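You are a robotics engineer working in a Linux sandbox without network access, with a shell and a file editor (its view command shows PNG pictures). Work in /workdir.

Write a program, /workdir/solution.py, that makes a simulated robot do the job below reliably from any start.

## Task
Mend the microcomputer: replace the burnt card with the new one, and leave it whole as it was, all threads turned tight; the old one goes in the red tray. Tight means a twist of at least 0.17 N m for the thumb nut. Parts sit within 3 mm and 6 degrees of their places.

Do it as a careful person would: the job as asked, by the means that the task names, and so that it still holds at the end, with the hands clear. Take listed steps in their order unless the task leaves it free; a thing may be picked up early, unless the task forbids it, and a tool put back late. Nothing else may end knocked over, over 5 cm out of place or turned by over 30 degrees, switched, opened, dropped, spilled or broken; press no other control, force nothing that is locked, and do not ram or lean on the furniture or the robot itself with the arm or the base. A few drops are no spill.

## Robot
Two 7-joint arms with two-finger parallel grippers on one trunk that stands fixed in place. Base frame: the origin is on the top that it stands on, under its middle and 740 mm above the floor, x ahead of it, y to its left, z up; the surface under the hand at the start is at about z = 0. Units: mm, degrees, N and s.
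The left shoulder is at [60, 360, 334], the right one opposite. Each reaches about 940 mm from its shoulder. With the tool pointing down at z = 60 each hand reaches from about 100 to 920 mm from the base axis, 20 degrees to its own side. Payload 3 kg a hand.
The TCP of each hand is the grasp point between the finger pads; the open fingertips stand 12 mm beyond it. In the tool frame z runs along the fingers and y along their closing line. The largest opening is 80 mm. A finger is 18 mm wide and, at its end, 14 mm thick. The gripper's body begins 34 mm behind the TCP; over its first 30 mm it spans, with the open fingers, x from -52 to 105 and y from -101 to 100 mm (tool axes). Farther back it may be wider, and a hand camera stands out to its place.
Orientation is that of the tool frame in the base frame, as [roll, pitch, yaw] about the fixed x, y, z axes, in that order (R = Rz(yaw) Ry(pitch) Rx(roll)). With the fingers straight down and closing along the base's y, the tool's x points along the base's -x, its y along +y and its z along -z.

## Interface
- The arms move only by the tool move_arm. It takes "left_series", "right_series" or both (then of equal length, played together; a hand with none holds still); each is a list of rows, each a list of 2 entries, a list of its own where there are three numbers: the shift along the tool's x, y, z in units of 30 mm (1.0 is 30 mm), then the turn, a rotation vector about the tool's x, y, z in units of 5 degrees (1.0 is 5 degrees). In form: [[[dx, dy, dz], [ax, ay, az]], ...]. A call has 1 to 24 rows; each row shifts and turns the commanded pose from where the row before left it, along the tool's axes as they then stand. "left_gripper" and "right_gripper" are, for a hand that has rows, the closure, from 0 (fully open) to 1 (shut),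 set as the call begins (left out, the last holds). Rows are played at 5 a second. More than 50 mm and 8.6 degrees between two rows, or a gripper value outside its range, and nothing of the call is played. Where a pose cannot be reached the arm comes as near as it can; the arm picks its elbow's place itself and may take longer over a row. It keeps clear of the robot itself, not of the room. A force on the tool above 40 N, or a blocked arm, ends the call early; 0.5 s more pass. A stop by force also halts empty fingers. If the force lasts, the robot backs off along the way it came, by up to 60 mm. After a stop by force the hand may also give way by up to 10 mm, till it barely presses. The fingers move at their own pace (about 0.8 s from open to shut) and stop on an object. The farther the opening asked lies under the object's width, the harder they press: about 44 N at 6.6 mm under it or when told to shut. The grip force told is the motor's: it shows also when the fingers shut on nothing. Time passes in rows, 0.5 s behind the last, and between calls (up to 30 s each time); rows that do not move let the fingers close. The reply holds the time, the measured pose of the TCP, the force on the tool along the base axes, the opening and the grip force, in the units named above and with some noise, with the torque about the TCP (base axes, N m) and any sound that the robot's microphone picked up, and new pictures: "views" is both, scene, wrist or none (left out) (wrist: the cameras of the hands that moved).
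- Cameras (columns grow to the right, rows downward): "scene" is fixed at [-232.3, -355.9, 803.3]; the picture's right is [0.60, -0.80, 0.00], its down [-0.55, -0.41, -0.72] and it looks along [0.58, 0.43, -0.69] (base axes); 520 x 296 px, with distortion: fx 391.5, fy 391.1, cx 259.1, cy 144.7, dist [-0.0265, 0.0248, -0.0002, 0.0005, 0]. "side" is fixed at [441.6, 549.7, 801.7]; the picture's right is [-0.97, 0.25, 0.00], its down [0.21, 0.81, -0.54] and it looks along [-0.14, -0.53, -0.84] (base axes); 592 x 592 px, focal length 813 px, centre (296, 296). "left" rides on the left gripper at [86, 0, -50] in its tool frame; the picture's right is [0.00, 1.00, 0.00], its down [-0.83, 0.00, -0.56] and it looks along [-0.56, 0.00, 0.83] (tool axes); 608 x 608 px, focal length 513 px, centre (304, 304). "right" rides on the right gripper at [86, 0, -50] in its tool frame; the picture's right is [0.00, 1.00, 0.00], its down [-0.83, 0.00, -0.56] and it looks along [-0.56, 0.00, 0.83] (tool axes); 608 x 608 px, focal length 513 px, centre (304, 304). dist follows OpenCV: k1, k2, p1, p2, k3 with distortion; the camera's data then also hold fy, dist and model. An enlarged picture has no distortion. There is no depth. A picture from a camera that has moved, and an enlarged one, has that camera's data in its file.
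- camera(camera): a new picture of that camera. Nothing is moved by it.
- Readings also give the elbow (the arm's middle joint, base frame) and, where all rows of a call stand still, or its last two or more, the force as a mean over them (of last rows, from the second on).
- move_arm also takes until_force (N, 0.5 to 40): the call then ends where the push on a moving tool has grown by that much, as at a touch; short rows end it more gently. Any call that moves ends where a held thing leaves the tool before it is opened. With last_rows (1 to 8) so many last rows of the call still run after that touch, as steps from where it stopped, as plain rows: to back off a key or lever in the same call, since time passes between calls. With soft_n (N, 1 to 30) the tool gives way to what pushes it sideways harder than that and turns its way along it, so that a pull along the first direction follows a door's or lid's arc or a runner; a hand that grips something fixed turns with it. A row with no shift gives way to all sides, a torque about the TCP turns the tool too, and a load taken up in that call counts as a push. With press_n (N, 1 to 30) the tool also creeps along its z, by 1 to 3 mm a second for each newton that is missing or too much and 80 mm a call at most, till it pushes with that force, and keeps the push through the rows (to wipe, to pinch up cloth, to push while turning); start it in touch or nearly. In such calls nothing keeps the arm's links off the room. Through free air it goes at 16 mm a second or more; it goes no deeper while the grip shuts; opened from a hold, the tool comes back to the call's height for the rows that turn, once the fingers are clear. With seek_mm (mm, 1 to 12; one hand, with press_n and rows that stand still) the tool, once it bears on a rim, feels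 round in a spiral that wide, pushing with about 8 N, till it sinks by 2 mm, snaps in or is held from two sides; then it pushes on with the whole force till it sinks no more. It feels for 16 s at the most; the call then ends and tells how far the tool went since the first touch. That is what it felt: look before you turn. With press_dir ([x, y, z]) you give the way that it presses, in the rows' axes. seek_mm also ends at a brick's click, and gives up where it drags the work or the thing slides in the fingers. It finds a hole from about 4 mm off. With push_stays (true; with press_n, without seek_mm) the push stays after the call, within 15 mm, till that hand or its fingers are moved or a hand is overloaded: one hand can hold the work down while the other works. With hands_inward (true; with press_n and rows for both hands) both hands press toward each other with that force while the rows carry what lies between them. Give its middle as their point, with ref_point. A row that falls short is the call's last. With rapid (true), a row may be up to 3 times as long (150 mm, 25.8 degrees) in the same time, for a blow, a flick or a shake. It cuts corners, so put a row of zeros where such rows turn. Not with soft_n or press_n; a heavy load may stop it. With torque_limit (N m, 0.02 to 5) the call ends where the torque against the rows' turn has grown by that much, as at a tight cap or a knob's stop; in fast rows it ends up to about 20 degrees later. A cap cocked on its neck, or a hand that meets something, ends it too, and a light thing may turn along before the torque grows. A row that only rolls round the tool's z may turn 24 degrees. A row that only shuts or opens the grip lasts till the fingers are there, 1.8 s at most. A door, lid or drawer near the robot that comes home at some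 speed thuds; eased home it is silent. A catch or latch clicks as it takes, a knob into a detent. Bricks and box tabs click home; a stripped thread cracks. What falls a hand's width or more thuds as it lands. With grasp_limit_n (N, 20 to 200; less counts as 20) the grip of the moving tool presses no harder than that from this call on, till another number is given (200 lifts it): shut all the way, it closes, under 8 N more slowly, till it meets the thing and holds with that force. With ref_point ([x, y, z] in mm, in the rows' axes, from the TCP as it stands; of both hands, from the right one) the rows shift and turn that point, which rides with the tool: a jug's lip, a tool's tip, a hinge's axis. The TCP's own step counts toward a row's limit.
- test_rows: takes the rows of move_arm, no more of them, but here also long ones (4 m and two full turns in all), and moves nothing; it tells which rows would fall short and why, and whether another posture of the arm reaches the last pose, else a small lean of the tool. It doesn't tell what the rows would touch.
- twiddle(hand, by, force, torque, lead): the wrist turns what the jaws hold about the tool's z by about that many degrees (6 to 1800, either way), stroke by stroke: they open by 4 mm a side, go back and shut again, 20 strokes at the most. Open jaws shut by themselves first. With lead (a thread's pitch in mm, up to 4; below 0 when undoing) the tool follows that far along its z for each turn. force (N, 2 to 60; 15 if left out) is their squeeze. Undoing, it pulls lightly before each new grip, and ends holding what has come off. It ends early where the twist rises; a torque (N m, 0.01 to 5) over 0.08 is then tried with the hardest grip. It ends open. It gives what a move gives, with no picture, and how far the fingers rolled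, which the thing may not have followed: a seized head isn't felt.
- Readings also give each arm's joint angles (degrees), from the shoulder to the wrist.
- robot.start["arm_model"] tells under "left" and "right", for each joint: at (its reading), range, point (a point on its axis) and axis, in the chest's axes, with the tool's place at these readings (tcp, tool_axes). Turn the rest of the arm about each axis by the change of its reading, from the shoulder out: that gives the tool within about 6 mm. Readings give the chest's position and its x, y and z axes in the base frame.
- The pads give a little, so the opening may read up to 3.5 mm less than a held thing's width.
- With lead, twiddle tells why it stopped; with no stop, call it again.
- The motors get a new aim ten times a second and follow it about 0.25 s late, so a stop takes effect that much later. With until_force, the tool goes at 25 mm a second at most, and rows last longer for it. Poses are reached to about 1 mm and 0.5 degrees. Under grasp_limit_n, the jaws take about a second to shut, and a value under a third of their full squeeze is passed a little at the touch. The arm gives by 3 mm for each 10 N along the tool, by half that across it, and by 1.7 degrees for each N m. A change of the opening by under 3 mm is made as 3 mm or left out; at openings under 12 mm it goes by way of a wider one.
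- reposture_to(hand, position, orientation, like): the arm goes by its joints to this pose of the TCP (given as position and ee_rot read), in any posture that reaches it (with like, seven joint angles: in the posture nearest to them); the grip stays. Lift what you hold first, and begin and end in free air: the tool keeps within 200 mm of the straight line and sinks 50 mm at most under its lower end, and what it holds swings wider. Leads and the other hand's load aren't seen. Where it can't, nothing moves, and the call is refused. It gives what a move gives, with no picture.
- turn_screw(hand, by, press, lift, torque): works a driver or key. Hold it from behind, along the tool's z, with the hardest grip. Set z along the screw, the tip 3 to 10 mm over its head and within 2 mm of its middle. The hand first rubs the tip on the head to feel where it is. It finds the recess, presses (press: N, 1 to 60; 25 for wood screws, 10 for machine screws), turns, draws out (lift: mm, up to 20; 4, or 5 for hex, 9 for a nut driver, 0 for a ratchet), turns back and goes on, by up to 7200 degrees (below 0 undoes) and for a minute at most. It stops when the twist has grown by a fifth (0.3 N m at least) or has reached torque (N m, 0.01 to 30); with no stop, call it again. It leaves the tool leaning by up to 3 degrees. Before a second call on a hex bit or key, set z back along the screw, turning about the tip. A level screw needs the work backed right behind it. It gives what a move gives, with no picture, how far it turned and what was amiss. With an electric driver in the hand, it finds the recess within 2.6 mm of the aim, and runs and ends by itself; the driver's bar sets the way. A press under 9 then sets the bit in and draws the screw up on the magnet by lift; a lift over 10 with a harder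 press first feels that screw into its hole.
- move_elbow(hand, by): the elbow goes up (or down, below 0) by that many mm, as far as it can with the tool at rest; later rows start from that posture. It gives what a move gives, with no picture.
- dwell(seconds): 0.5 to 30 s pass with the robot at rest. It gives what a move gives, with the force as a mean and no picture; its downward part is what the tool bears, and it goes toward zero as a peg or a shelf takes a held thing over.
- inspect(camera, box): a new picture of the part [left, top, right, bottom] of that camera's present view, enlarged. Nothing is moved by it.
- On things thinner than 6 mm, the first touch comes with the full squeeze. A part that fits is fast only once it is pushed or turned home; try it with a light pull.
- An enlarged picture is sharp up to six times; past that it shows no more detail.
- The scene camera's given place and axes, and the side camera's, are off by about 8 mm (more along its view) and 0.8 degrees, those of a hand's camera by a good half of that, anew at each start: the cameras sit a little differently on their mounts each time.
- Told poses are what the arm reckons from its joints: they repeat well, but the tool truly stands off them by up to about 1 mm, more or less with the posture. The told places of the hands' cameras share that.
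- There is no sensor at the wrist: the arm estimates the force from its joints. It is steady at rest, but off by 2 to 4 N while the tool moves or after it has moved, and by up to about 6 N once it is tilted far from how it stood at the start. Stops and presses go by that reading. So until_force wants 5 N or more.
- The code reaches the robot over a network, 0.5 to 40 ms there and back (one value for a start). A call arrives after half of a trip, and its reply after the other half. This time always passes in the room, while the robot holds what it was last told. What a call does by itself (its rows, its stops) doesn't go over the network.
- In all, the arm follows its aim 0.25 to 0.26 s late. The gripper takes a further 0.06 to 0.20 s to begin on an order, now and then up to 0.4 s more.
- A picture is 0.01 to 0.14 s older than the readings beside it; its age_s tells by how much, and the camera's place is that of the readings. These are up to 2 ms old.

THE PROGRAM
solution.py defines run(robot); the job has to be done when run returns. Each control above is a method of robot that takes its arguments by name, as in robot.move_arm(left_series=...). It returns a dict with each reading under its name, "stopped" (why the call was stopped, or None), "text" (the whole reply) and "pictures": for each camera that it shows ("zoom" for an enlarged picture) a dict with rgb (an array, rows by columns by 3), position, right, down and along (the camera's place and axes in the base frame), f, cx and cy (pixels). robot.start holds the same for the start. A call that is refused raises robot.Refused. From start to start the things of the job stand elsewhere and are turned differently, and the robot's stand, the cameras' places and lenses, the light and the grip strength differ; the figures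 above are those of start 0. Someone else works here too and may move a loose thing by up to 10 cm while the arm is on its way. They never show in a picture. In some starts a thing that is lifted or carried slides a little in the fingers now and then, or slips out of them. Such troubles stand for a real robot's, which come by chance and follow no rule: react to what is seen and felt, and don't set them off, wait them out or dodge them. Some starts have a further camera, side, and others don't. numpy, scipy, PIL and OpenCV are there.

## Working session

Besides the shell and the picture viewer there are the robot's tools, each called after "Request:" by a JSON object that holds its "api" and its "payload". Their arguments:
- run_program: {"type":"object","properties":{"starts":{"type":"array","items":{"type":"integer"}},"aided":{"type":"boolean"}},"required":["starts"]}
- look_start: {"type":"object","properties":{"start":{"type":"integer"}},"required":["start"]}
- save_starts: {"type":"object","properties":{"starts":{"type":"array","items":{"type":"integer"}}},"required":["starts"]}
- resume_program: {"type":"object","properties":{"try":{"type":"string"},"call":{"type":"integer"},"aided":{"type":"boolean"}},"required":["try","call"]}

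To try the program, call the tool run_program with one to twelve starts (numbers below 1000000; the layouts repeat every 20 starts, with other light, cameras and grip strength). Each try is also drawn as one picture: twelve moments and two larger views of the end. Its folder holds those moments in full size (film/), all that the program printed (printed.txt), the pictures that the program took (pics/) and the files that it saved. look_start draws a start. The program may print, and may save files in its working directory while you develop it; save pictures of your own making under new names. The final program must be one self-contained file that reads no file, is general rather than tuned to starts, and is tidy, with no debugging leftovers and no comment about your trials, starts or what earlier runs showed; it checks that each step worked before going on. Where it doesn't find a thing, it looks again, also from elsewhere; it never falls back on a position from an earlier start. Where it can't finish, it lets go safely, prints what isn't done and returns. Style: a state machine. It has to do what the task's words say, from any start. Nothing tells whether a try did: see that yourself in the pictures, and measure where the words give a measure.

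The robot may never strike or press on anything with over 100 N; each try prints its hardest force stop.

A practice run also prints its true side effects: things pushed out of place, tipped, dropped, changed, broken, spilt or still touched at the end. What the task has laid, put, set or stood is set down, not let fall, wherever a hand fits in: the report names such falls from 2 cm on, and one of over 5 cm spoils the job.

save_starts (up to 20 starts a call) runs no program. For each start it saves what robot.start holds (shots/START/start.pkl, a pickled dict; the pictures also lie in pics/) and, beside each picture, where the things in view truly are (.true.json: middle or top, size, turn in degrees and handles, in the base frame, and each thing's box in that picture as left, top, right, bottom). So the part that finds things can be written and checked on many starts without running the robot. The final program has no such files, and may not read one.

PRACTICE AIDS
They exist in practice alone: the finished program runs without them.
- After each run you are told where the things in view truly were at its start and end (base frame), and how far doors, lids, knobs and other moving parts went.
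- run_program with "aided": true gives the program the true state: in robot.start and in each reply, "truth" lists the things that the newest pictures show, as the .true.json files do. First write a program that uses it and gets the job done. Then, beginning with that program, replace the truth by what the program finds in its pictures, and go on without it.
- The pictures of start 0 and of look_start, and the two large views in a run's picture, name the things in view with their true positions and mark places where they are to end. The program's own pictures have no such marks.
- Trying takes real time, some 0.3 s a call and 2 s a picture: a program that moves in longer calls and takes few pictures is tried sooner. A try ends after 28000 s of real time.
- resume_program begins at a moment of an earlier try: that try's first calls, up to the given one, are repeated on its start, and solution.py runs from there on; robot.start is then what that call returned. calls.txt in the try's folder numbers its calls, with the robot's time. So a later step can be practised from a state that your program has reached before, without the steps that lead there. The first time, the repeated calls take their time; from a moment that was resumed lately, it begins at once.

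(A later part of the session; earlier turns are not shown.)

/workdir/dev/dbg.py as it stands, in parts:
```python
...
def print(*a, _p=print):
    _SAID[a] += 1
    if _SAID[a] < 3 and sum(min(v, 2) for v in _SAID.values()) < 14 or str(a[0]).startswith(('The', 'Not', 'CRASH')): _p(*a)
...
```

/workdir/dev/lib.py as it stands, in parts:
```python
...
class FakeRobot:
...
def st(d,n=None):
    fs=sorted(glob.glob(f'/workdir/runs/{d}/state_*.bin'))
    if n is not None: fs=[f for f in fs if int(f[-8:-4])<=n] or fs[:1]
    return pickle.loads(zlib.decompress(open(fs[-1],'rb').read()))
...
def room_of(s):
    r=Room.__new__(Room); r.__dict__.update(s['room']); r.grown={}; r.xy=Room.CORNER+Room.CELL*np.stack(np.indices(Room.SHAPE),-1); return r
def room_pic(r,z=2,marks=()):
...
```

```bash
cd /workdir/dev; sed -n 431,841p job.py
```

```text
                break
        if arm is None:
            raise Trouble(f'there is no way to take the {thing.name}')
        self.use(arm)
        self.travel(drawn_back(grip, 45), opening=thing.opening)
        before = thing.middle
        self.confirm(thing)
        grip = pose(thing.middle - before) @ grip
        self.grasp(thing, min(thing.grips(thing.T), key=lambda T: angle_between(T, grip) + distance(T, grip), default=grip))
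        self.lift()

    def approach(self, grip):
        """Feels the way to a grip. True if the hand got there, or nearly."""
        arm = self.arm
        arm.go(drawn_back(grip, 35), 10)
        touched = arm.feel(drawn_back(grip, 6), 9, 5) or arm.feel(grip, 6, 1.5)
        there = distance(arm.T, grip) <= 6
        if touched:
            arm.go(drawn_back(arm.T, 2))
        return there

    def grasp(self, thing, grip):
        if not self.approach(grip) or not self.arm.shut(thing):
            thing.lose()
            self.misses.append(grip)
            raise Trouble(f'the fingers missed the {thing.name}')
        self.hold(thing)

    def hold(self, thing):
        arm = self.arm
        arm.load, arm.hold, arm.gripped = thing, thing.squared(inv(arm.T) @ thing.T), arm.width
        self.room.remove(thing.name)
        if thing is self.lid:
            self.cage.closed = False

    def lift(self, pull=None):
        """Lifts the load clear of its seat. A card that stands askew is first set straight, so that it does not bind."""
        arm, thing = self.arm, self.arm.load
        T = arm.T @ arm.hold
        if isinstance(thing, Card) and 3 < tilt_of(T) < 25:
            straight = upright(*carry(T, (0, 0, -55)), yaw_of(T)) @ pose((0, 0, 55))
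            arm.feel(straight @ inv(arm.hold), 10)
        start = arm.T
        if arm.feel(raised(start, thing.lift), pull or thing.pull, 2.5) or arm.force[2] < -11:
            self.misses.append(start)
            if arm.feel(raised(start, -3), 11, 2):
                self.release(steady=False)
            raise Trouble(f'the {thing.name} is caught')
        self.regard()

    def lower(self, goal):
        """Lowers the load till it touches; that has to be at about the goal's height."""
        arm = self.arm
        if arm.feel(raised(goal, 10), 9, 5):
            raise Trouble(f'something was in the way of the {arm.load.name}')
        arm.feel(raised(goal, -8), 5, 1.2)

    def release(self, steady=True):
        """Lets the load go and draws the hand back. Unless it stands steady, it has to be sought afterwards."""
        arm, thing = self.arm, self.arm.load
        self.found(thing, arm.T @ arm.hold)
        if not steady:
            thing.lose()
        arm.open(thing.opening)
        arm.go(drawn_back(arm.T, 45), 15)

    def resting(self, tilt):
        """The tool pose over the origin, at this tilt, in which the hand or its load just touches the bench."""
        tool = hand_pose(0, 0, 0, 0, tilt)
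        return raised(tool, -carry(tool, self.arm.cloud)[:, 2].min())

    def touch_bench(self, tool, footprint, *next_uses):
        """Sets the load on a free spot that also suits the first of the next uses (arm, tool pose) that it can."""
        arm, thing = self.arm, self.arm.load
        spots = (self.room.free_spot([(arm, raised(tool, 4)), use], footprint, thing.opening) for use in next_uses)
        spot = next((spot for spot in spots if spot is not None), None)
        note('    spot', show(spot))  #dev
        if spot is None:
            raise Trouble(f'there is no room for the {thing.name}')
        self.room.place('doubtful spot', carry(spot, footprint) * (1, 1, 0))
        self.travel(raised(spot @ tool, 30))
        self.lower(spot @ tool)
        self.room.remove('doubtful spot')

    def put_down(self):
        """Puts the load on the bench, as nearly at rest as the hand allows, where it can be taken in a better grip."""
        arm, thing, lean = self.arm, self.arm.load, lean_of(self.arm.hold)
        wanted = min((wrap(lean + rest) for rest in thing.rests), key=lambda tilt: abs(tilt - 15))
        tilt = np.clip(wanted, *LOW_TILTS)
        again = hand_pose(0, 0, 18, 0, np.clip(wrap(tilt - lean), *LOW_TILTS))
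        taker = arm if self.able(thing, arm, arm.hold) else self.other(arm)
        tool = self.resting(tilt)
        self.touch_bench(tool, carry(tool @ arm.hold, thing.cloud), (taker, again), (arm, again), (arm, raised(tool, 4)))
        self.release(steady=abs(wanted - tilt) < 5 and tilt_of(arm.T @ arm.hold) < 15)
        if thing.T is not None:
            self.confirm(thing)

    def pivot(self):
        """Trails the card's lower edge over the bench, sinking slowly, so that it swings into line in a light grip."""
        arm, card, lean = self.arm, self.arm.load, lean_of(self.arm.hold)
        way = np.sign(lean)
        start, hinge = self.resting(lean + way * SLANT), pose(carry(arm.hold, (0, 0, -5)))
        height = (start @ hinge)[2, 3]
        length = height / np.cos(np.radians(SLANT))
        sink = min(height - length * np.cos(np.radians(abs(lean) + SLANT)), carry(start, HAND_BODY)[:, 2].min() - 10)
        end = pose((4 * way * sink, 0, -sink)) @ start
        self.touch_bench(start, carry_each([start @ arm.hold, end @ arm.hold], card.cloud).reshape(-1, 3), (arm, end))
        touch = arm.T
        arm.play([STILL], 0, grasp_limit_n=20)
        arm.feel(touch @ inv(start) @ end, 25, 2.5)
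        swing = np.degrees(np.arccos(min((height + arm.z - touch[2, 3]) / length, 1))) - SLANT
        arm.hold = hinge @ pose(R=turn('y', way * swing)) @ inv(hinge) @ arm.hold
        arm.shut(card)
        arm.go(raised(arm.T, 30), 5)
        self.regard()

    def fetch(self, thing):
        """Gets a thing into a hand that can bring it to its place; if need be, by way of the bench."""
        for _ in range(6):
            if self.arm.load is not thing:
                self.take(thing)
            arm = self.arm
            if not self.hindrance(thing, arm, arm.hold):
                return arm
            if self.can_pivot(thing, arm, arm.hold):
                self.pivot()
            else:
                self.put_down()
        raise Trouble(f'the {thing.name} cannot be got into a good grip')

    def aim(self, thing):
        """Measures the load once more, over its place."""
        self.regard()
        if self.hindrance(thing, self.arm, self.arm.hold):
            raise Trouble(f'the {thing.name} has turned in the fingers')

    # The states

    def survey(self):
        arm, views = self.left, []
        for either in (self.left, self.right):
            either.rise(400)
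            either.go(either.round_shoulder(0, 380))
        self.right.stand_by()
        for x, y, tilt in ((385, 450, 34), (350, 60, 15), (270, 160, 34), (270, -110, 34)):
            arm.swing(hand_pose(x, y, 430, 0, tilt))
            views.append(arm.look())
        self.spot_cage(views)
        arm.swing(self.over_cage(arm, 360))
        self.calibrate()
        for view in views:
            view.T = view.told @ arm.mount
        self.room = Room(views, [self.left.shoulder, self.right.shoulder], self.cage.T[:2, 3])
        self.found(self.cage, self.cage.T)
        for thing, z in ((self.tray, 0), (self.new, STANDING_TOP)):
            guesses = [(score - tilt_of(T) / 300 - distance(T, self.cage.T) / 1500, T) for k in range(len(views))
                       for score, T in thing.guesses(views[k:] + views[:k], None, [z + thing.centre[2]])]
            score, T = max(guesses, key=first, default=(0, None))
            note('    survey', thing.name, round(score, 2), show(T))  #dev
            if score > 0.3:
                self.found(thing, upright(*carry(T, thing.centre)[:2], z, yaw_of(T)))
            thing.lose(thing.T if score > 0.3 else self.cage.T)

    def grip_on_stud(self, nut, yaw):
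        """Takes a fresh grip on a nut that sits on its stud, at this yaw of the wrist."""
        arm = self.arm
        arm.roll_to(yaw, opening=nut.opening - 3)
        grip = nut.grip(nut.T, hand_pose(0, 0, 0, yaw)[:3, :3])
        if arm.z > grip[2, 3] + 10:
            arm.go(raised(grip, 20), 10)
            touched = arm.feel(grip, 8, 4)
        else:
            touched = arm.go(grip)
        if touched or not arm.shut(nut):
            nut.lose()
            raise Trouble(f'the fingers missed the {nut.name}')

    def undo(self, nut):
        if nut.height is None:
            return
        arm = self.usual[nut]
        self.see_cage(arm, 165, nut.side * STUD_Y)
        low, high = arm.roll_range(nut.middle)
        for _ in range(14):
            self.grip_on_stud(nut, low)
            if arm.roll_to(high):
                raise Trouble(f'the {nut.name} does not turn')
            self.on_stud(nut, min(nut.height + PITCH * (high - low) / 360, THREAD))
            before = arm.z
            if nut.height > THREAD / 2 and not arm.feel(raised(arm.T, 6), 5, 1):
                nut.T, nut.height = raised(nut.T, arm.z - before), None
                self.hold(nut)
                return self.lift()
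            arm.open(nut.opening - 3)
        raise Trouble(f'the {nut.name} does not come off')

    def park(self, thing):
        """Puts a thing down, upright and with room about it. One that has fallen like that may stay."""
        if self.arm.load is not thing:
            self.locate(thing)
            if thing in self.nuts and thing.height is not None:
                return f'undo the {thing.name}'
            self.room.remove(thing.name)
            clear = self.room.height(carry(thing.T, thing.cloud), 8) < 1
            arm, grip, _ = self.plan_grip(thing)
            if clear and arm and tilt_of(thing.T) < thing.level and not self.hindrance(thing, arm, inv(grip) @ thing.T):
                return None
            self.take(thing)
        self.put_down()
        return f'put the {thing.name} aside'

    def plan_lay(self, arm, hold):
        """The cost and tool pose for holding the burnt card as flat as the room allows, its low edge in the tray."""
        tools = np.array([self.tray.T @ hand_pose(0, 0, 0, yaw, tilt) for tilt in range(-25, 56, 5) for yaw in range(0, 360, 10)])
        cards, costs = tools @ hold, []
        for tool, card in zip(tools, cards):
            down = -card[:2, 2] / (np.linalg.norm(card[:2, 2]) + 1e-6)
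            tool[:2, 3] += self.tray.T[:2, 3] - carry(card, (0, 0, -70))[:2] + 35 * down
            tool[2, 3] += Tray.FLOOR - carry(tool @ hold, self.old.cloud)[:, 2].min()
            steep = np.degrees(np.arccos(min(abs(card[2, 1]), 1)))
            costs.append(max(steep, 30) + 100 * (steep > 68) + 0.2 * abs(wrap(yaw_of(tool) - yaw_of(self.tray.T), 90)))
        costs = costs + arm.strain(tools) + self.room.crowding(tools, self.old.opening) + [25 * self.missed(T, 25, 20) for T in tools]
        return next(((costs[k], tools[k]) for k in np.argsort(costs) if costs[k] < 125 and arm.reaches(tools[k])), (np.inf, None))

    def pull(self):
        card = self.old
        if self.slot is not None and (card.T is None or self.arm.load):
            return
        self.use(self.left)
        self.locate(self.tray)
        view = self.see_cage(self.left, 165)
        yellow = painted([view], np.array([self.cage.slot(y) for y in Cage.SLOTS]), Card.paint[:1])
        note('    slots', yellow)  #dev
        if yellow.max() < 0.15:
            raise Trouble('none of the cards is like the new one')
        self.slot = Cage.SLOTS[yellow.argmax()]
        self.cage.filled = [y for y in Cage.SLOTS if y != self.slot]
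        self.found(card, self.cage.slot(self.slot))
        grips = [self.slot_grip(card, self.left, tilt) for tilt in (0, -15, 25)]
        costs = [self.plan_lay(self.left, inv(grip) @ card.T)[0] for grip in grips]
        note('    lays', np.array(costs))  #dev
        self.grasp_in_slot(card, grips[np.argmin(np.add(costs, (0, 12, 12)))])
        self.lift(pull=20)

    def slot_grip(self, card, arm, tilt):
        like = card.T @ hand_pose(0, 0, 0, 90 * arm.sense, tilt)
        return min(card.grips(card.T), key=lambda T: angle_between(T, like))

    def grasp_in_slot(self, card, grip):
        self.arm.go(drawn_back(grip, 45), opening=card.opening)
        self.grasp(card, grip)

    def scrap(self):
        card, tray = self.old, self.tray
        self.locate(tray)
        if self.arm.load is not card:
            self.locate(card)
            offset = carry(inv(tray.T) @ card.T, (0, 0, -35))
            if np.abs(offset[:2]).max() < 30 and offset[2] < 22:
                return None
            self.take(card)
        goal = self.plan_lay(self.arm, self.arm.hold)[1]
        note('    lay', show(goal))  #dev
        if goal is None:
            self.put_down()
            raise Trouble('the tray cannot be reached in this grip')
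        self.travel(raised(goal, 45))
        before = tray.T
        self.confirm(tray)
        self.misses.append(goal)
        self.lower(pose(tray.T[:3, 3] - before[:3, 3]) @ goal)
        self.release(steady=False)
        return 'lay the burnt card in the tray'

    def in_slot(self, T):
        """True if a card at this pose stands in the slot's guides."""
        offset = inv(self.cage.slot(self.slot)) @ T
        return np.all(np.abs(offset[:3, 3]) < (3, 5, 6)) and angle_between(offset, pose()) < 6

    def insert(self):
        card = self.new
        if not self.arm.load:
            self.use(self.right)
            self.locate(card)
        self.locate(self.cage)
        if not self.arm.load and self.in_slot(card.T):
            return
        arm = self.fetch(card)
        self.travel(raised(self.cage.slot(self.slot), 90) @ inv(arm.hold))
        self.confirm(self.cage)
        arm.descend(raised(self.cage.slot(self.slot), 50) @ inv(arm.hold))
        self.aim(card)
        self.confirm(self.cage)
        goal = self.cage.slot(self.slot) @ inv(arm.hold)
        arm.settle(raised(goal, 42))
        arm.feel(raised(goal, -3), 8, 2)
        if arm.z > goal[2, 3] + 5:
            raise Trouble('the new card does not go into its slot')

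    def seat(self):
        """The card is home when it has snapped in, or stands as low as the others after being pressed twice."""
        card = self.new
        self.locate(self.cage)
        self.locate(card)
        if not self.in_slot(self.arm.T @ self.arm.hold if self.arm.load else card.T):
            return 'put the new card in its slot'
        if not self.arm.load:
            self.see_cage(self.right, 165)
            self.found(card, self.cage.slot(self.slot))
            self.grasp_in_slot(card, self.slot_grip(card, self.right, 0))
        arm = self.arm
        arm.play([STILL] * 10, press_n=28, press_dir=(-arm.T[2, :3]).tolist())
        snapped, self.presses = 'snap' in arm.reply['text'], self.presses + 1
        arm.play(arm.rows([arm.T, raised(arm.T, GIVE * max(arm.force[2], 0))], 3))
        self.release()
        view = self.see_cage(arm, 165)
        T, share = fit([view], Model(card.solids[:1]), self.cage.slot(self.slot), (2, 0.3, 3, 0, 2, 0), (12, 6, 3, 2))
        note('    seated', snapped, show(inv(self.cage.slot(self.slot)) @ T), share); compare(card, T)  #dev
        if not snapped and (self.presses < 2 or T[2, 3] > self.cage.slot(self.slot)[2, 3] + 1.5):
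            raise Trouble('the new card has not snapped in')
        self.cage.filled = Cage.SLOTS

    def lid_is_on(self):
        return distance(self.lid.T, self.cage.last) < 3.5 and angle_between(self.lid.T, self.cage.last) < 2

    def close(self):
        lid = self.lid
        if self.arm.load is not lid:
            self.locate(lid)
            if self.lid_is_on():
                self.cage.closed = True
                return self.found(self.cage, upright(*lid.T[:2, 3], LID_TOP, yaw_of(lid.T)))
            if lid.bottom < LID_TOP / 2:
                self.see_cage(self.plan_grip(lid)[0] or self.arm, 165)
        arm = self.fetch(lid)
        self.travel(raised(self.cage.last, 30) @ inv(arm.hold))
        self.aim(lid)
        goal = self.cage.last @ inv(arm.hold)
        arm.settle(raised(goal, 16))
        if not arm.ease_on(raised(goal, -6), 7, 1.5, within=8):
            self.put_down()
            raise Trouble('the lid does not go over the studs')
        self.release()
        self.confirm(lid)
        return 'put the lid on'

    def nut_over_stud(self, nut, height):
        """The tool pose that holds a nut upright, with its foot over the stud, this high above its seat."""
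        arm = self.arm
        tool = self.over_cage(arm, 0) @ pose(R=turn('y', lean_of(arm.hold)))
        foot = (0, 0, -nut.LENGTH)
        return pose(carry(self.stud(nut, height), foot) - carry(tool @ arm.hold, foot)) @ tool

    def set_nut(self, nut):
        self.locate(self.cage)
        self.locate(nut)
        if nut.height is not None:
            return
        arm = self.fetch(nut)
        self.travel(self.nut_over_stud(nut, 30))
        self.confirm(self.cage)
        self.aim(nut)
        seat = self.nut_over_stud(nut, 0)
        arm.settle(raised(seat, 14))
        if not arm.ease_on(raised(seat, 2), 5, 1, within=THREAD):
            raise Trouble(f'the {nut.name} does not go over its stud')
        self.release()
        self.on_stud(nut, THREAD)

    def gauge(self, nut):
        """Measures how far a nut on its stud stands above its seat."""
        T, share = fit([self.arm.look()], nut.model_at(nut.T), nut.T, (0.7, 0.7, 2, 0, 0, 0), (12, 6, 3, 2))
        note('    height', show(T), round(share, 2)); compare(nut, T)  #dev
        if share > 0.5:
            self.on_stud(nut, nut.height + T[2, 3] - nut.T[2, 3])

    def tighten(self, nut):
        """Runs the nut down in long strokes, pressing till the thread has caught, and then pulls it tight."""
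        again = f'set the {nut.name} on its stud'
        if nut.height is None:
            return again
        arm = self.usual[nut]
        self.see_cage(arm, 165, nut.side * STUD_Y)
        low, high = arm.roll_range(nut.middle)
        stalls = 0
        for _ in range(20):
            self.grip_on_stud(nut, high)
            press = {'press_n': 5} if nut.height > THREAD - 1.2 else {}
            stopped = arm.roll_to(low, torque_limit=0.3, **press)
            self.on_stud(nut, nut.height - PITCH * (high - arm.heading(arm.T)) / 360)
            arm.open(nut.opening - 3)
            self.gauge(nut)
            stalls = stalls + 1 if stopped or nut.height > THREAD - 1.2 else 0
            if stalls > 4 or (stopped and nut.height < 1.5):
                break
        if nut.height > 1.5:
            self.undo(nut)
            return again
        self.grip_on_stud(nut, (low + high) / 2)
        for _ in range(2):
            arm.read(self.robot.twiddle(hand=arm.hand, by=720, force=nut.squeeze, torque=0.3, lead=PITCH))
            if 'rose to the torque' not in arm.reply['text']:
                raise Trouble(f'the {nut.name} is not tight yet')
        self.see_cage(arm, 165, nut.side * STUD_Y)
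        return None


def run(robot):
    robot = Counted(robot)  #dev
    return develop(robot, Job)  #dev
    Job(robot).run()
```

```bash
cd /workdir/dev; cat room.py
```

```text
class Room:
    """Heights of what stands on the bench, on a grid; what was not seen to be bare top counts as tall."""
    CELL, CORNER, SHAPE = 4.0, np.array([-60.0, -620.0]), (190, 350)
    UNKNOWN, WALL = 130.0, 400.0

    def __init__(self, views, shoulders, work):
        self.xy = self.CORNER + self.CELL * np.stack(np.indices(self.SHAPE), -1)
        pixels = [view.project(np.dstack([self.xy, np.zeros(self.SHAPE)])) for view in views]
        seen = np.array([view.sees(uv) for view, uv in zip(views, pixels)])
        warm, green = np.moveaxis([view.sample(view.hues, uv) for view, uv in zip(views, pixels)], -1, 0)
        plain = seen & (np.abs(green - np.median(green[seen])) < 0.3)
        mat, wood = np.percentile(warm[plain], (6, 80))
        bare = plain & ((np.abs(warm - mat) < 0.16) | (np.abs(warm - wood - 0.14) < 0.33))
        blocked = cv2.morphologyEx((~bare.any(0)).astype(np.uint8), cv2.MORPH_OPEN, np.ones((3, 3)))
        self.fixed = np.where(seen.any(0), self.UNKNOWN * blocked, self.WALL)
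        self.add_leaflet(blocked * seen.any(0), 1 - blocked, work)
        robot = [((0, 0), 66, 110), ((-20, 0), 50, self.WALL)] + [(shoulder, 104, self.WALL) for shoulder in shoulders]
        for centre, radius, height in robot:
            self.fixed[np.linalg.norm(self.xy - centre, axis=-1) < radius] = height
        self.fixed[(self.xy[..., 0] < -40) | (self.xy[..., 0] > BENCH_DEPTH)] = self.WALL
        self.things, self.grown = {}, {}

    def add_leaflet(self, blocked, bare, work):
        """Finds the leaflet, a tall board that leans back behind the work, as a wedge."""
        behind = (self.xy[..., 0] > work[0] + 80) & (np.abs(self.xy[..., 1] - work[1]) < 260)
        steps = self.CELL * np.arange(-70, 71)
        grid = np.stack(np.meshgrid(steps, steps, indexing='ij'), -1)
        evidence = cv2.copyMakeBorder(np.float32(blocked) - bare, 70, 70, 70, 70, cv2.BORDER_CONSTANT)
        best, foot = 0.6, None
        for yaw in range(-40, 41, 2):
            depth, along = np.moveaxis(grid @ turn('z', yaw)[:2, :2], -1, 0)
            board = (depth >= 0) & (depth < 60) & (np.abs(along) < 210)
            around = (depth > -30) & (depth < 60) & (np.abs(along) < 240)
            score = cv2.matchTemplate(evidence, np.float32(2 * board) - around, cv2.TM_CCORR) / around.sum() * behind
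            cell = np.unravel_index(score.argmax(), score.shape)
            if score[cell] > best:
                best, foot = score[cell], upright(*self.xy[cell], 0, yaw)
        note('leaflet', round(best, 2), show(foot))  #dev
        if foot is not None:
            depth, along = np.moveaxis((self.xy - foot[:2, 3]) @ foot[:2, :2], -1, 0)
            wedge = (depth > -12) & (np.abs(along) < 215)
            self.fixed[wedge] = np.where(depth > 200, self.WALL, np.clip(2 * depth + 15, 0, 270))[wedge]

    def cells(self, points):
        cells = np.round((points[..., :2] - self.CORNER) / self.CELL).astype(int)
        return tuple(np.moveaxis(np.clip(cells, 0, np.subtract(self.SHAPE, 1)), -1, 0))

    def spread(self, heights, margin):
        size = 2 * round(margin / self.CELL) + 1
        return cv2.dilate(heights, cv2.getStructuringElement(cv2.MORPH_ELLIPSE, (size, size)))

    def place(self, name, points):
        """Notes where a known thing stands now. The first time, it takes the place of its blot in the map."""
        heights = np.zeros(self.SHAPE)
        np.maximum.at(heights, self.cells(points), np.maximum(points[:, 2], 2))
        if name not in self.things:
            outline = cv2.convexHull(np.int32(np.column_stack(self.cells(points)[::-1])))
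            blot = self.spread(cv2.fillConvexPoly(np.zeros(self.SHAPE, np.uint8), outline, 1), 24)
            self.fixed[(blot > 0) & (self.fixed == self.UNKNOWN)] = 0
        self.things[name], self.grown = heights, {}

    def remove(self, name):
        self.things[name], self.grown = np.zeros(self.SHAPE), {}

    def gap(self, points, margin=10):
        """How far each set of points (..., n, 3) stays above what stands within `margin` of it."""
        if margin not in self.grown:
            self.grown[margin] = self.spread(np.max([self.fixed, *self.things.values()], 0), margin)
        return np.min(points[..., 2] - self.grown[margin][self.cells(points)], -1)

    def height(self, points, margin):
        """The height of the tallest thing within `margin` of each set of points, seen from above."""
        return -self.gap(points * (1, 1, 0), margin)

    def crowding(self, tools, opening):
        """A cost for each tool pose: 0 where the hand is well clear of everything, 50 or more where it may touch."""
        body, fingers = carry_each(tools, HAND_BODY), carry_each(tools, finger_cloud(opening))
        return sum(cost * (self.gap(body, margin) < 4) + cost / 2 * (self.gap(fingers, margin) < 0.5)
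                   for margin, cost in ((4, 100), (12, 10), (20, 3)))

    def safe_heights(self, tools, cloud):
        """For each tool pose, the height at which a cloud (tool frame) is well clear of what is below it."""
        points = carry_each(tools, cloud) - tools[:, None, 2:3, 3] * UP
        return np.minimum(np.maximum(15 - self.gap(points), 30 - points[..., 2].min(1)), 350)

    def ways_out(self, footprint):
        """Ways to draw a footprint along the bench, each a series of shifts and turns, with costs for what it bumps into."""
        about, shares = pose(footprint.mean(0)), np.linspace(0, 1, 13)[:, None] ** (1, 1, 1, 1, 1, 2)
        moves = np.array([(*shift, 0, 0, yaw) for far in (25, 45, 70, 100, 140)
                          for shift in arc((0, 0, 0), far, count=24).points for yaw in (0, -20, 20, -45, 45, -80, 80)])
        ways = about @ nudge((moves[:, None] * shares).reshape(-1, 6)) @ inv(about)
        bumps = (self.height(carry_each(ways, footprint)[:, :, None], 8) > 1).mean(1).reshape(len(moves), -1)
        costs = 800 * (bumps - np.minimum.accumulate(bumps, 1)).max(1) + 100 * bumps.mean(1) + 300 * bumps[:, -1]
        return ways.reshape(len(moves), -1, 4, 4), costs + np.linalg.norm(moves * (1, 1, 1, 1, 1, 2), axis=1) / 15

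    def overhang(self, frames):
        """A cost for working at places so near to something tall that the forearm may brush it."""
        to_wall, to_leaflet = (self.CELL * cv2.distanceTransform(np.uint8(~tall), cv2.DIST_L2, 5)[self.cells(frames[:, :3, 3])]
                               for tall in (self.fixed == self.WALL, (self.fixed > 150) & (self.fixed < self.WALL)))
        return 400 * ramp(to_wall, 150, 100) + 300 * ramp(to_leaflet, 215, 140)

    def free_spot(self, uses, footprint, opening):
        """The best shift and turn along the bench for a thing's footprint and the (arm, tool pose) pairs that go with it."""
        places = np.dstack([self.xy, np.zeros(self.SHAPE)])[::4, ::4].reshape(-1, 1, 3)
        frames = nudge([(*place, 0, 0, yaw) for place in places[self.height(places, 30) < 1, 0] for yaw in range(0, 360, 15)])
        arm, tools = uses[0][0], frames @ uses[0][1]
        costs = (np.linalg.norm((tools - arm.T)[:, :2, 3], axis=1) + 0.6 * np.abs(arm.heading(tools) - arm.heading(arm.T))
                 + 8 * sum(user.strain(frames @ T) for user, T in uses) + self.overhang(frames))
        order = np.argsort(costs)[:np.isfinite(costs).sum()]
        for some in np.array_split(order, len(order) // 4000 + 1):
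            under = carry_each(frames[some], footprint)
            crowding = sum(self.crowding(frames[some] @ T, opening) for _, T in uses)
            crowding = crowding + sum(cost * (self.height(under, margin) > 1) for margin, cost in ((16, 100), (28, 8), (44, 4)))
            best = np.argsort(costs[some] + 12 * crowding)
            for frame in frames[some][best[crowding[best] < 30][:40]]:
                if all(user.reaches(frame @ T) for user, T in uses):
                    return frame
        return None
```

```bash
cd /workdir/runs; ls -d 028*; grep -n "leant" 028_start138/log.txt | cut -c1-400 | head; grep -n "leant" 028_start141/log.txt | cut -c1-400 | head; ls 028_start138 | head -40; grep -l leant 02[3-9]*/log.txt
```

```text
028_start130
028_start131
028_start132
028_start133
028_start134
028_start135
028_start136
028_start137
028_start138
028_start139
028_start140
028_start141
476:  #254 t455.4 L feel<approach<grasp p[468.1 516.0 25.0] y-89.5 F[1.2, -0.4, 3.8] T-0.03 w34.6 q[11, 26, -24, 144, 41, 15, -141] the left forearm leant on something, up to 9 N
477:  #255 t457.1 L feel<approach<grasp p[467.8 515.7 16.3] y-89.5 F[1.5, -1.1, 3.6] T0.02 w34.6 q[9, 27, -22, 143, 43, 14, -142] the left forearm leant on something, up to 10 N
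465:  #258 t473.3 L go<approach<grasp p[435.6 499.6 52.9] y-89.6 F[-1.2, 0.2, -0.1] T-0.27 w34.6 q[28, 20, -39, 151, 46, 17, -143] the left forearm leant on something, up to 6 N
466:  #259 t475.1 L feel<approach<grasp p[434.9 500.0 24.0] y-89.6 F[-1.4, 0.1, -1.0] T-0.19 w34.6 q[20, 25, -30, 148, 55, 15, -150] the left forearm leant on something, up to 11 N
467:  #260 t476.6 L feel<approach<grasp p[436.0 500.1 18.0] y-89.6 F[-1.8, 0.8, -0.1] T-0.2 w34.6 q[20, 26, -30, 147, 57, 16, -152] the left forearm leant on something, up to 4 N
calls.txt
film
film.png
log.txt
pics
printed.txt
solution.py
state_0000.bin
state_0024.bin
state_0072.bin
state_0081.bin
state_0145.bin
state_0154.bin
state_0178.bin
state_0192.bin
state_0200.bin
state_0205.bin
state_0235.bin
state_0242.bin
state_0270.bin
state_0290.bin
state_0355.bin
state_0381.bin
state_0446.bin
023_start101/log.txt
023_start109/log.txt
025_start115/log.txt
025_start118/log.txt
025_start121/log.txt
025_start129/log.txt
028_start138/log.txt
028_start141/log.txt
```

```bash
cd /workdir/dev; cat dbg.py; cat lq.sh; cat lib.py | head -120
```

```text
import pickle as _pickle, time as _time, zlib as _zlib, base64 as _b64, traceback as _tb
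_LOG = open('log.txt', 'w', buffering=1)
_N = [0]
TRUE = {}
BLOB = None
LIMIT = [1200]
_SAID = Counter()


def print(*a, _p=print):
    _SAID[a] += 1
    if _SAID[a] < 3 and sum(min(v, 2) for v in _SAID.values()) < 14 or str(a[0]).startswith(('The', 'Not', 'CRASH')): _p(*a)
np.set_printoptions(precision=2, suppress=True, linewidth=200)


def note(*a):
    _LOG.write(' '.join(map(str, a)) + '\n')


def show(T):
    if T is None: return 'None'
    return '[%.2f %.2f %.2f | %.2f %.2f %.2f]' % (*T[:3, 3], *Rot.from_matrix(T[:3, :3]).as_euler('xyz', degrees=True))


def absorb(r):
    if 'truth' in r:
        TRUE.clear()
    for t in r.get('truth', []):
        TRUE.setdefault(t['name'], []).append(t)


def compare(thing, T=None):
    T = thing.T if T is None else T
    name, mid = {'cage': ('card cage', (0, 0, -47)), 'lid': ('cage lid', (0, 0, 10.5)), 'red tray': ('red tray', (0, 0, 4)),
                 'burnt card': ('burnt card', (0, 0, -35)), 'new card': ('new card', (0, 0, -35))}.get(thing.name, ('thumb nut', (0, 0, -8.5)))
    p = carry(T, mid)
    ts = sorted(TRUE.get(name, []), key=lambda t: np.linalg.norm(np.array(t.get('centre', t.get('top'))) - p))
    if ts:
        t = ts[0]
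        note('    TRUE', thing.name, p.round(1), 'err', (p - t.get('centre', t.get('top'))).round(1), 'yaw %.1f/%s tilt %.1f/%s' % (yaw_of(T), t.get('yaw'), tilt_of(T), t.get('tilt')))
    else:
        note('    AT', thing.name, p.round(1), 'yaw %.1f tilt %.1f' % (yaw_of(T), tilt_of(T)))


def trace(arm):
    r, h = arm.reply, arm.hand
    extra = [l for l in r['text'].split('\n') if l.strip() and not l.startswith(('left_', 'right_', 'chest', 't:')) and 'allow a turn' not in l]
    import sys
    f = sys._getframe(2); names = []
    while f and f.f_code.co_name != 'run' and len(names) < 3:
        if f.f_code.co_name not in ('play', 'follow', 'go_along', '<listcomp>', '<genexpr>'): names.append(f.f_code.co_name)
        f = f.f_back
    note('  #%d t%.1f %s %s p[%.1f %.1f %.1f] y%.1f F%s T%s w%.1f q%s' % (_N[0], r['t'], h[0].upper(), '<'.join(names), *arm.T[:3, 3], arm.heading(arm.T),
         r[h + '_wrist_force'], r[h + '_ft_torque'][2], arm.width, [int(q) for q in r[h + '_joint angles']]), ' | '.join(extra)[:400])


class Counted:
    def __init__(s, robot):
        s._r = robot; s.start = robot.start; s.Refused = robot.Refused
    def __getattr__(s, k):
        if k.startswith('_'): raise AttributeError(k)
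        f = getattr(s._r, k)
        def g(**kw):
            _N[0] += 1
            if _N[0] > LIMIT[0]: raise RuntimeError('call limit')
            r = f(**kw)
            absorb(r)
            if k in ('camera', 'inspect'): note('  #%d picture' % _N[0], kw)
            return r
        return g


def _plain(o, skip):
    return {k: v for k, v in o.__dict__.items() if k not in skip}


def _things(job):
    return {t.name: t for t in (job.cage, job.lid, job.tray, job.old, job.new, *job.nuts)}


def mark(job, state):
    note('STATE', state, 'call', _N[0])
    d = {'state': state, 'call': _N[0], 'arm': job.arm.hand,
         'job': _plain(job, ('robot', 'left', 'right', 'arm', 'room', 'cage', 'lid', 'tray', 'old', 'new', 'nuts', 'states', 'usual')),
         'room': job.room and _plain(job.room, ('grown', 'xy')),
         'things': {n: _plain(t, ('model', 'twin', 'cage')) for n, t in _things(job).items()},
         'arms': {a.hand: dict(_plain(a, ('robot', 'reply', 'load')), load=a.load and a.load.name) for a in (job.left, job.right)}}
    open('state_%04d.bin' % _N[0], 'wb').write(_zlib.compress(_pickle.dumps(d)))


def restore(job, d):
    job.__dict__.update(d['job']); job.arm = getattr(job, d['arm'])
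    if d['room']:
        job.room = Room.__new__(Room); job.room.__dict__.update(d['room']); job.room.grown = {}
        job.room.xy = Room.CORNER + Room.CELL * np.stack(np.indices(Room.SHAPE), -1)
    things = _things(job)
    for n, t in things.items(): t.__dict__.update(d['things'][n])
    for h, a in d['arms'].items():
        getattr(job, h).__dict__.update(a); getattr(job, h).load = things.get(a['load'])


def develop(robot, Job):
    try:
        if BLOB:
            d, robot.start = _pickle.loads(_b64.b64decode(BLOB))
            d = _pickle.loads(_zlib.decompress(d))
            job = Job(robot); restore(job, d); _N[0] = d['call']
            if 'hook' in globals(): hook(job)
            job.run(d['state'])
        else:
            job = Job(robot)
            if 'hook' in globals(): hook(job)
            job.run()
    except Exception as e:
        note(_tb.format_exc()); print('CRASH', repr(e))
    note('END')
#!/bin/bash
# lg.sh run from to [width]  : compact log between call numbers
awk -v a=${2:-0} -v b=${3:-99999} '{ if (match($0,/^  #[0-9]+/)) n=substr($0,4,RLENGTH-3)+0; if (n>=a && n<=b) print }' /workdir/runs/$1/log.txt | grep -v ' picture ' | sed -e 's/ q\[[^]]*\]//' -e 's/stopped in row [0-9]* ([a-z]* hand): //' -e 's/the force on the tool changed by as much as was asked[^|]*/TOUCH/' -e 's/the torque grew by the amount asked[^|]*/TORQUE/' -e 's/stops so far: [0-9]*, the hardest at [0-9]* N//' -e 's/^ *//' -e 's/\.00\b//g' | sed -e 's/hardest press of base, trunk or arm so far: [0-9]* N | stops so far: [0-9]*//' | grep -v -E "refit|TRUE (cage|lid|.* nut)|in hand" | cut -c1-${4:-150}
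import glob,pickle,time
from pio import load
from mont import mont
src=''.join(open('/workdir/dev/'+f).read() for f in open('/workdir/dev/parts').read().split())
def trace(*a):pass
def note(*a):print(*a)
def compare(*a):pass
exec(compile(src,'parts','exec'))
np.set_printoptions(precision=2,suppress=True,linewidth=200)
def show(T):
    if T is None: return 'None'
    return '[%.2f %.2f %.2f | %.2f %.2f %.2f]' % (*T[:3, 3], *Rot.from_matrix(T[:3, :3]).as_euler('xyz', degrees=True))
class FakeRobot:
    start=pickle.load(open('/workdir/shots/0/start.pkl','rb'))
def pics(d,h): return [f for f in sorted(glob.glob(f'/workdir/runs/{d}/pics/*_{h}.png')) if '/000_' not in f]
import zlib
def state(d,tag='a'): return pickle.loads(zlib.decompress(open(f'/workdir/runs/{d}/state_{tag}.bin','rb').read()))
exec(open('/workdir/dev/tools.py').read().replace('from vis import *','').split('def cal005')[0])
CAM=pose((86,0,-50),Rot.from_matrix(np.array([[0,1,0],[-0.829,0,-0.559],[-0.559,0,0.829]]).T).as_matrix())
def tool_of(v): return v.told@inv(CAM)
def VF(f,m=None,w=80):
    v=View(load(f),m,[]); v.tool=tool_of(v)
    v.screens=[(FINGER, v.tool @ pose(R=turn('z', side)) @ pose((0, w / 2, 0))) for side in (0, 180)]
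    return v
def V(d,n,h,m,w=80): return VF(f'/workdir/runs/{d}/pics/{n:03d}_{h}.png',m,w)
import re
def picfile(d,n):
    calls=[int(m.group(1)) for m in re.finditer(r'#(\d+) picture',open(f'/workdir/runs/{d}/log.txt').read())]
    files=sorted((f for f in glob.glob(f'/workdir/runs/{d}/pics/*.png') if '/000_' not in f),key=lambda f:int(f.split('/')[-1].split('_')[0]))
    files=files[len(files)-len(calls):] if len(files)>len(calls) else files
    return files[calls.index(n)]
def st(d,n=None):
    fs=sorted(glob.glob(f'/workdir/runs/{d}/state_*.bin'))
    if n is not None: fs=[f for f in fs if int(f[-8:-4])<=n] or fs[:1]
    return pickle.loads(zlib.decompress(open(fs[-1],'rb').read()))
def VC(d,n,w=None):
    f=picfile(d,n); h='left' if 'left' in f else 'right'
    if w is None:
        w=80
        for m in re.finditer(r'#(\d+) t\S+ ([LR]) .*? w([\d.]+) q',open(f'/workdir/runs/{d}/log.txt').read()):
            if int(m.group(1))<n and m.group(2)==h[0].upper(): w=float(m.group(3))
    return VF(f,st(d)['arms'][h]['mount'],w)
def room_of(s):
    r=Room.__new__(Room); r.__dict__.update(s['room']); r.grown={}; r.xy=Room.CORNER+Room.CELL*np.stack(np.indices(Room.SHAPE),-1); return r
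def room_pic(r,z=2,marks=()):
    H=np.max([r.fixed,*r.things.values()],0)
    im=cv2.applyColorMap(np.uint8(np.clip(H/300,0,1)**.5*255),cv2.COLORMAP_JET); im[H==0]=255
    im=cv2.resize(im[::-1,::-1],None,fx=z,fy=z,interpolation=cv2.INTER_NEAREST)
    f=lambda x,y:(int((Room.SHAPE[1]-1-(y-Room.CORNER[1])/4+.5)*z),int((Room.SHAPE[0]-1-(x-Room.CORNER[0])/4+.5)*z))
    for y,c in((360,(0,160,0)),(-360,(160,0,160))):
        for rr in(300,745): cv2.circle(im,f(60,y),int(rr/4*z),c,1)
    for p in marks: cv2.circle(im,f(*p[:2]),3,(0,0,0),-1)
    return im
def note(*a):pass
def ex(thing,d,calls,place,last=None,pic=False):
    views=[VC(d,n) for n in calls]; t=time.time()
    thing.last=last if last is not None else pose()
    v,T=thing.identify(views,None if place is None else np.array(place,float))
    print(d,calls,'t %.1f  %.2f'%(time.time()-t,v),show(T),'tilt %.0f'%tilt_of(T) if T is not None else '')
    return [overlay(v,thing.model_at(T),T,box='auto') for v in views] if pic else T

class _R(FakeRobot): Refused=Exception
def job_at(d,n):
    s=st(d,n); job=Job(_R())
    job.__dict__.update(s['job']); job.arm=getattr(job,s['arm']); job.room=room_of(s)
    th={t.name:t for t in (job.cage,job.lid,job.tray,job.old,job.new,*job.nuts)}
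    for k,t in th.items(): t.__dict__.update(s['things'][k])
    for h,a in s['arms'].items():
        getattr(job,h).__dict__.update(a); getattr(job,h).load=th.get(a['load'])
    return job
```

```bash
cd /workdir/runs; for r in 023_start101 023_start109 025_start115 025_start118 025_start121 025_start129; do echo $r; grep "leant" $r/log.txt | cut -c1-230 | head -4; done; sed -n 455,482p 028_start138/log.txt | cut -c1-200;  echo; sed -n 448,470p 028_start141/log.txt | cut -c1-200; grep leaflet 028_start138/log.txt 028_start141/log.txt
```

```text
023_start101
  #162 t300.6 L feel<lower<touch_bench p[435.4 516.2 26.8] y-89.8 F[-0.4, 2.1, 0.7] T0.2 w13.8 q[12, 23, -25, 149, 45, 13, -145] the left forearm leant on something, up to 7 N
  #163 t303.4 L feel<lower<touch_bench p[436.1 516.6 17.5] y-89.8 F[1.0, 1.2, 0.4] T0.11 w13.8 q[9, 25, -22, 148, 48, 12, -147] the left forearm leant on something, up to 5 N | stopped in row 11 (left hand): the force on the tool 
023_start109
  #162 t294.3 L feel<lower<touch_bench p[451.5 356.3 17.5] y-90.0 F[1.1, -1.6, 2.8] T-0.05 w13.9 q[27, 23, -17, 151, 45, 9, -123] the left forearm leant on something, up to 6 N | stopped in row 12 (left hand): the force on the too
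025_start115
  #7 t11.0 L swing<survey p[474.3 308.0 433.9] y0.9 F[1.9, 1.2, 0.9] T-0.08 w80.0 q[-2, -3, 7, 105, 3, 110, 6] the left wrist leant on something, up to 187 N | hardest press of base, trunk or arm so far: 43 N | stops so far: 1 | s
  #9 t12.7 L swing<survey p[269.6 159.7 429.4] y-0.0 F[0.1, 1.9, -0.9] T-0.1 w80.0 q[29, -30, 1, 132, 17, 106, 30] the left wrist leant on something, up to 14 N | hardest press of base, trunk or arm so far: 43 N | stops so far: 1
  #169 t310.3 L feel<lower<touch_bench p[436.1 341.0 27.6] y-74.9 F[2.0, 0.6, 0.7] T-0.08 w13.9 q[29, 19, -17, 154, 40, 8, -101] the left forearm leant on something, up to 4 N | hardest press of base, trunk or arm so far: 43 N | s
025_start118
  #168 t316.0 L go<descend<travel p[484.3 532.3 47.7] y-90.2 F[-2.2, -0.6, -2.5] T0.13 w13.9 q[15, 24, -30, 141, 37, 20, -139] the left forearm leant on something, up to 4 N
  #169 t317.5 L feel<lower<touch_bench p[483.4 532.2 26.8] y-89.8 F[-0.9, -0.4, -1.4] T0.2 w13.9 q[10, 27, -25, 140, 41, 17, -142] the left forearm leant on something, up to 9 N
  #170 t320.1 L feel<lower<touch_bench p[483.6 532.3 18.3] y-90.2 F[-0.9, -1.8, 0.5] T0.12 w13.9 q[10, 29, -24, 140, 42, 17, -143] the left forearm leant on something, up to 7 N | stopped in row 10 (left hand): the force on the to
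025_start121
  #7 t9.6 L swing<survey p[476.4 301.0 432.9] y0.6 F[0.7, -1.0, -2.5] T0.03 w80.0 q[-2, -3, 8, 105, 3, 110, 6] the left wrist leant on something, up to 169 N | head pan, tilt: [-36.8, 68.8] | hardest press of base, trunk or arm so
  #9 t11.4 L swing<survey p[269.6 159.8 430.0] y0.1 F[0.8, 0.8, 0.9] T0.14 w80.0 q[29, -30, 1, 132, 17, 106, 30] the left wrist leant on something, up to 12 N | head pan, tilt: [-36.8, 68.8] | hardest press of base, trunk or arm s
  #265 t497.8 L go<travel<take p[436.9 515.8 61.4] y-89.8 F[-1.9, 1.3, 0.0] T0.07 w34.3 q[28, 19, -42, 151, 43, 18, -143] the left forearm leant on something, up to 5 N | head pan, tilt: [-36.8, 68.8] | hardest press of base, trun
  #267 t498.9 L go<grasp<take p[437.3 514.7 52.7] y-89.9 F[0.9, 0.1, 0.5] T0.06 w34.3 q[26, 21, -39, 150, 46, 18, -146] the left forearm leant on something, up to 9 N | head pan, tilt: [-36.8, 68.8] | hardest press of base, trunk 
025_start129
  #7 t10.7 L swing<survey p[463.8 306.4 431.8] y0.8 F[1.4, 1.2, -0.2] T0.13 w79.9 q[-2, -5, 7, 108, 3, 109, 6] the left wrist leant on something, up to 170 N | hardest press of base, trunk or arm so far: 38 N | stops so far: 1 | s
  #169 t310.6 L feel<lower<touch_bench p[451.9 356.2 18.2] y-89.8 F[-0.3, 1.0, 0.5] T0.0 w13.9 q[28, 23, -18, 151, 45, 9, -123] the left forearm leant on something, up to 7 N | hardest press of base, trunk or arm so far: 38 N | st
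    refit cage [229.21 89.89 105.00 | 0.00 0.00 0.40] share 1.00 [0.83]
    refit cage [229.21 89.89 105.00 | 0.00 0.00 0.40] share 1.00 [0.83]
    refit cage [229.21 89.89 105.00 | 0.00 0.00 0.40] share 1.00 [0.83]
    refit cage [229.21 89.89 105.00 | 0.00 0.00 0.40] share 1.00 [0.83]
    refit cage [229.20 89.89 105.00 | 0.00 0.00 0.40] share 1.00 [0.83]
    refit cage [229.84 90.11 105.00 | 0.00 0.00 3.12] share 0.43 [0.83]
    refit cage [226.96 90.93 105.00 | 0.00 0.00 -9.23] share 0.28 [0.76]
    refit cage [224.44 92.32 105.00 | 0.00 0.00 -20.73] share 0.29 [0.69]
    refit cage [236.16 92.96 105.00 | 0.00 0.00 28.40] share 0.22 [0.67]
    AT cage [229.2  89.9  58. ] yaw 0.4 tilt 0.0
    grip left 1.1 tight 0 [467.56 516.26 17.55 | 180.00 0.00 90.33]
    routes [ 334.  290.  265.  960. 1119. 1106.  335.  292.  291.  339.  252. 1033. 1366. 1320.  347.  293.  340.]
  #250 t451.0 L travel<take<fetch p[468.4 516.5 152.4] y-89.9 F[1.1, -0.3, -0.9] T-0.13 w34.6 q[28, 0, -49, 149, 0, 30, -111] 
  #251 t452.6 L go<travel<take p[467.8 515.9 62.3] y-89.4 F[2.1, -2.1, 3.0] T0.01 w34.6 q[18, 19, -33, 146, 33, 19, -134] 
  #252 picture {'camera': 'left'}
    refit lid [467.85 516.00 2.37 | -0.01 0.07 0.33] share 1.00 None
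    refit lid [467.85 516.00 2.37 | -0.01 0.07 0.33] share 1.00 None
    refit lid [467.90 507.00 2.37 | -0.00 0.06 0.33] share 0.91 None
    refit lid [467.80 525.00 2.37 | 0.01 0.06 0.33] share 0.89 None
    AT lid [467.9 516.   12.9] yaw 0.3 tilt 0.0
  #253 t453.7 L go<approach<grasp p[468.2 516.0 51.8] y-90.0 F[1.0, -0.7, 2.0] T0.0 w34.6 q[16, 21, -30, 146, 35, 18, -136] 
  #254 t455.4 L feel<approach<grasp p[468.1 516.0 25.0] y-89.5 F[1.2, -0.4, 3.8] T-0.03 w34.6 q[11, 26, -24, 144, 41, 15, -141] the left forearm leant on something, up to 9 N
  #255 t457.1 L feel<approach<grasp p[467.8 515.7 16.3] y-89.5 F[1.5, -1.1, 3.6] T0.02 w34.6 q[9, 27, -22, 143, 43, 14, -142] the left forearm leant on something, up to 10 N
  #256 t458.1 L shut<grasp<take p[467.7 515.5 16.1] y-89.5 F[1.3, -1.0, 3.2] T0.07 w13.8 q[8, 27, -21, 143, 43, 14, -142] 
  #257 t460.0 L feel<lift<take p[467.9 515.6 31.9] y-89.5 F[1.3, 0.2, -2.2] T-0.08 w13.8 q[11, 24, -25, 144, 39, 16, -139] 
  #258 picture {'camera': 'left'}
    in hand [0.28 -0.15 13.40 | -179.61 -0.15 89.95] share 0.98
    hold [0.28 -0.15 13.40 | -179.61 -0.15 89.95] lean -0.4 share 0.98

    refit cage [184.10 42.77 105.00 | 0.00 0.00 21.63] share 0.38 [0.72]
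    refit cage [176.45 41.51 105.00 | 0.00 0.00 -20.38] share 0.35 [0.7]
    refit cage [89.64 -34.30 105.00 | 0.00 0.00 -52.65] share 0.17 [0.54]
    refit cage [95.66 -36.31 105.00 | 0.00 0.00 -40.49] share 0.19 [0.54]
    refit cage [154.75 -38.35 105.00 | 0.00 0.00 37.96] share 0.28 [0.16]
    AT cage [179.7  40.4  58. ] yaw -0.1 tilt 0.0
    grip left 1.1 tight 0 [435.60 499.40 17.18 | 180.00 0.00 90.38]
    routes [ 384.  342.  966. 1132. 1345. 1225. 1083.  396.  335.  388.  323. 1309. 1391. 1369.  433.  336.  390.]
  #254 t469.8 L travel<take<fetch p[437.8 499.1 149.8] y-89.7 F[-1.1, -0.2, -0.4] T-0.14 w34.6 q[45, -10, -68, 154, -19, 30, -96] 
  #255 t470.7 L raise_elbow<travel<take p[437.7 499.0 149.8] y-89.6 F[-1.4, -0.2, -0.7] T-0.15 w34.6 q[45, -10, -68, 154, -19, 30, -96] left hand out of reach, approached as far as the arm can: row 1
  #256 t472.2 L go<travel<take p[435.2 499.9 61.3] y-89.7 F[-0.2, -0.3, -0.9] T-0.27 w34.6 q[30, 18, -42, 152, 43, 18, -141] 
  #257 picture {'camera': 'left'}
    refit lid [435.31 500.06 2.78 | 0.03 0.06 0.49] share 1.00 None
    refit lid [435.31 500.06 2.78 | 0.03 0.06 0.49] share 1.00 None
    refit lid [435.39 491.06 2.78 | 0.03 0.07 0.49] share 0.91 None
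    refit lid [435.23 509.06 2.79 | 0.04 0.07 0.49] share 0.89 None
    AT lid [435.3 500.1  13.3] yaw 0.5 tilt 0.0
  #258 t473.3 L go<approach<grasp p[435.6 499.6 52.9] y-89.6 F[-1.2, 0.2, -0.1] T-0.27 w34.6 q[28, 20, -39, 151, 46, 17, -143] the left forearm leant on something, up to 6 N
  #259 t475.1 L feel<approach<grasp p[434.9 500.0 24.0] y-89.6 F[-1.4, 0.1, -1.0] T-0.19 w34.6 q[20, 25, -30, 148, 55, 15, -150] the left forearm leant on something, up to 11 N
  #260 t476.6 L feel<approach<grasp p[436.0 500.1 18.0] y-89.6 F[-1.8, 0.8, -0.1] T-0.2 w34.6 q[20, 26, -30, 147, 57, 16, -152] the left forearm leant on something, up to 4 N
  #261 t477.8 L shut<grasp<take p[436.0 500.1 18.0] y-89.6 F[-1.9, 0.8, -0.2] T-0.2 w13.8 q[20, 26, -30, 147, 57, 15, -152] 
  #262 t479.7 L feel<lift<take p[435.6 499.7 33.5] y-89.7 F[-1.5, 0.4, -2.9] T-0.22 w13.8 q[24, 24, -33, 149, 52, 17, -148] 
  #263 picture {'camera': 'left'}
028_start138/log.txt:leaflet 0.81 [420.00 176.00 0.00 | 0.00 0.00 4.00]
028_start141/log.txt:leaflet 0.78 [348.00 156.00 0.00 | 0.00 0.00 4.00]
```

```bash
cd /workdir/dev; grep -n "def ramp" -A4 vis.py; ./py <<'EOF'
from lib import *
ims=[]
for d,n,m in (('028_start138',242,(468,516)),('028_start141',250,(435,500)),('025_start129',200,(452,356)),('025_start118',200,(484,532))):
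    s=st(d,n); r=room_of(s); ims.append(room_pic(r,2,[m]))
cv2.imwrite('/tmp/a.png',np.vstack([np.hstack(ims[:2]),np.hstack(ims[2:])]))
print(FakeRobot.start['arm_model']['left'])
EOF
```

```text
93:def ramp(values, zero, one):
94-    return np.clip((values - zero) / (one - zero), 0, 1)
95-
96-
97-class View:
{'at': [10.26, -0.94, 5.13, 126.18, 0.08, 54.76, 15.33], 'range': [[-164.0, 164.0], [-99.0, 99.0], [-164.0, 164.0], [6.0, 174.0], [-164.0, 164.0], [-33.0, 179.0], [-209.0, 119.0]], 'point': [[60.0, 360.0, 0.0], [60.0, 360.0, 0.0], [54.9, 360.9, 316.0], [134.4, 339.0, 317.3], [482.7, 243.4, 163.1], [482.7, 243.4, 163.1], [567.6, 220.1, 56.1]], 'axis': [[0.0, 0.0, -1.0], [0.1781, 0.984, 0.0], [0.0162, -0.0029, -0.9999], [0.2654, 0.9641, 0.0015], [-0.7876, 0.2159, 0.5771], [0.2646, 0.9644, 0.0004], [0.0001, -0.0004, 1.0]], 'slides': [False, False, False, False, False, False, False], 'tcp': [567.6, 220.2, -43.9], 'tool_axes': [[-1.0, 0.0003, 0.0001], [0.0003, 1.0, 0.0004], [-0.0001, 0.0004, -1.0]]}
```

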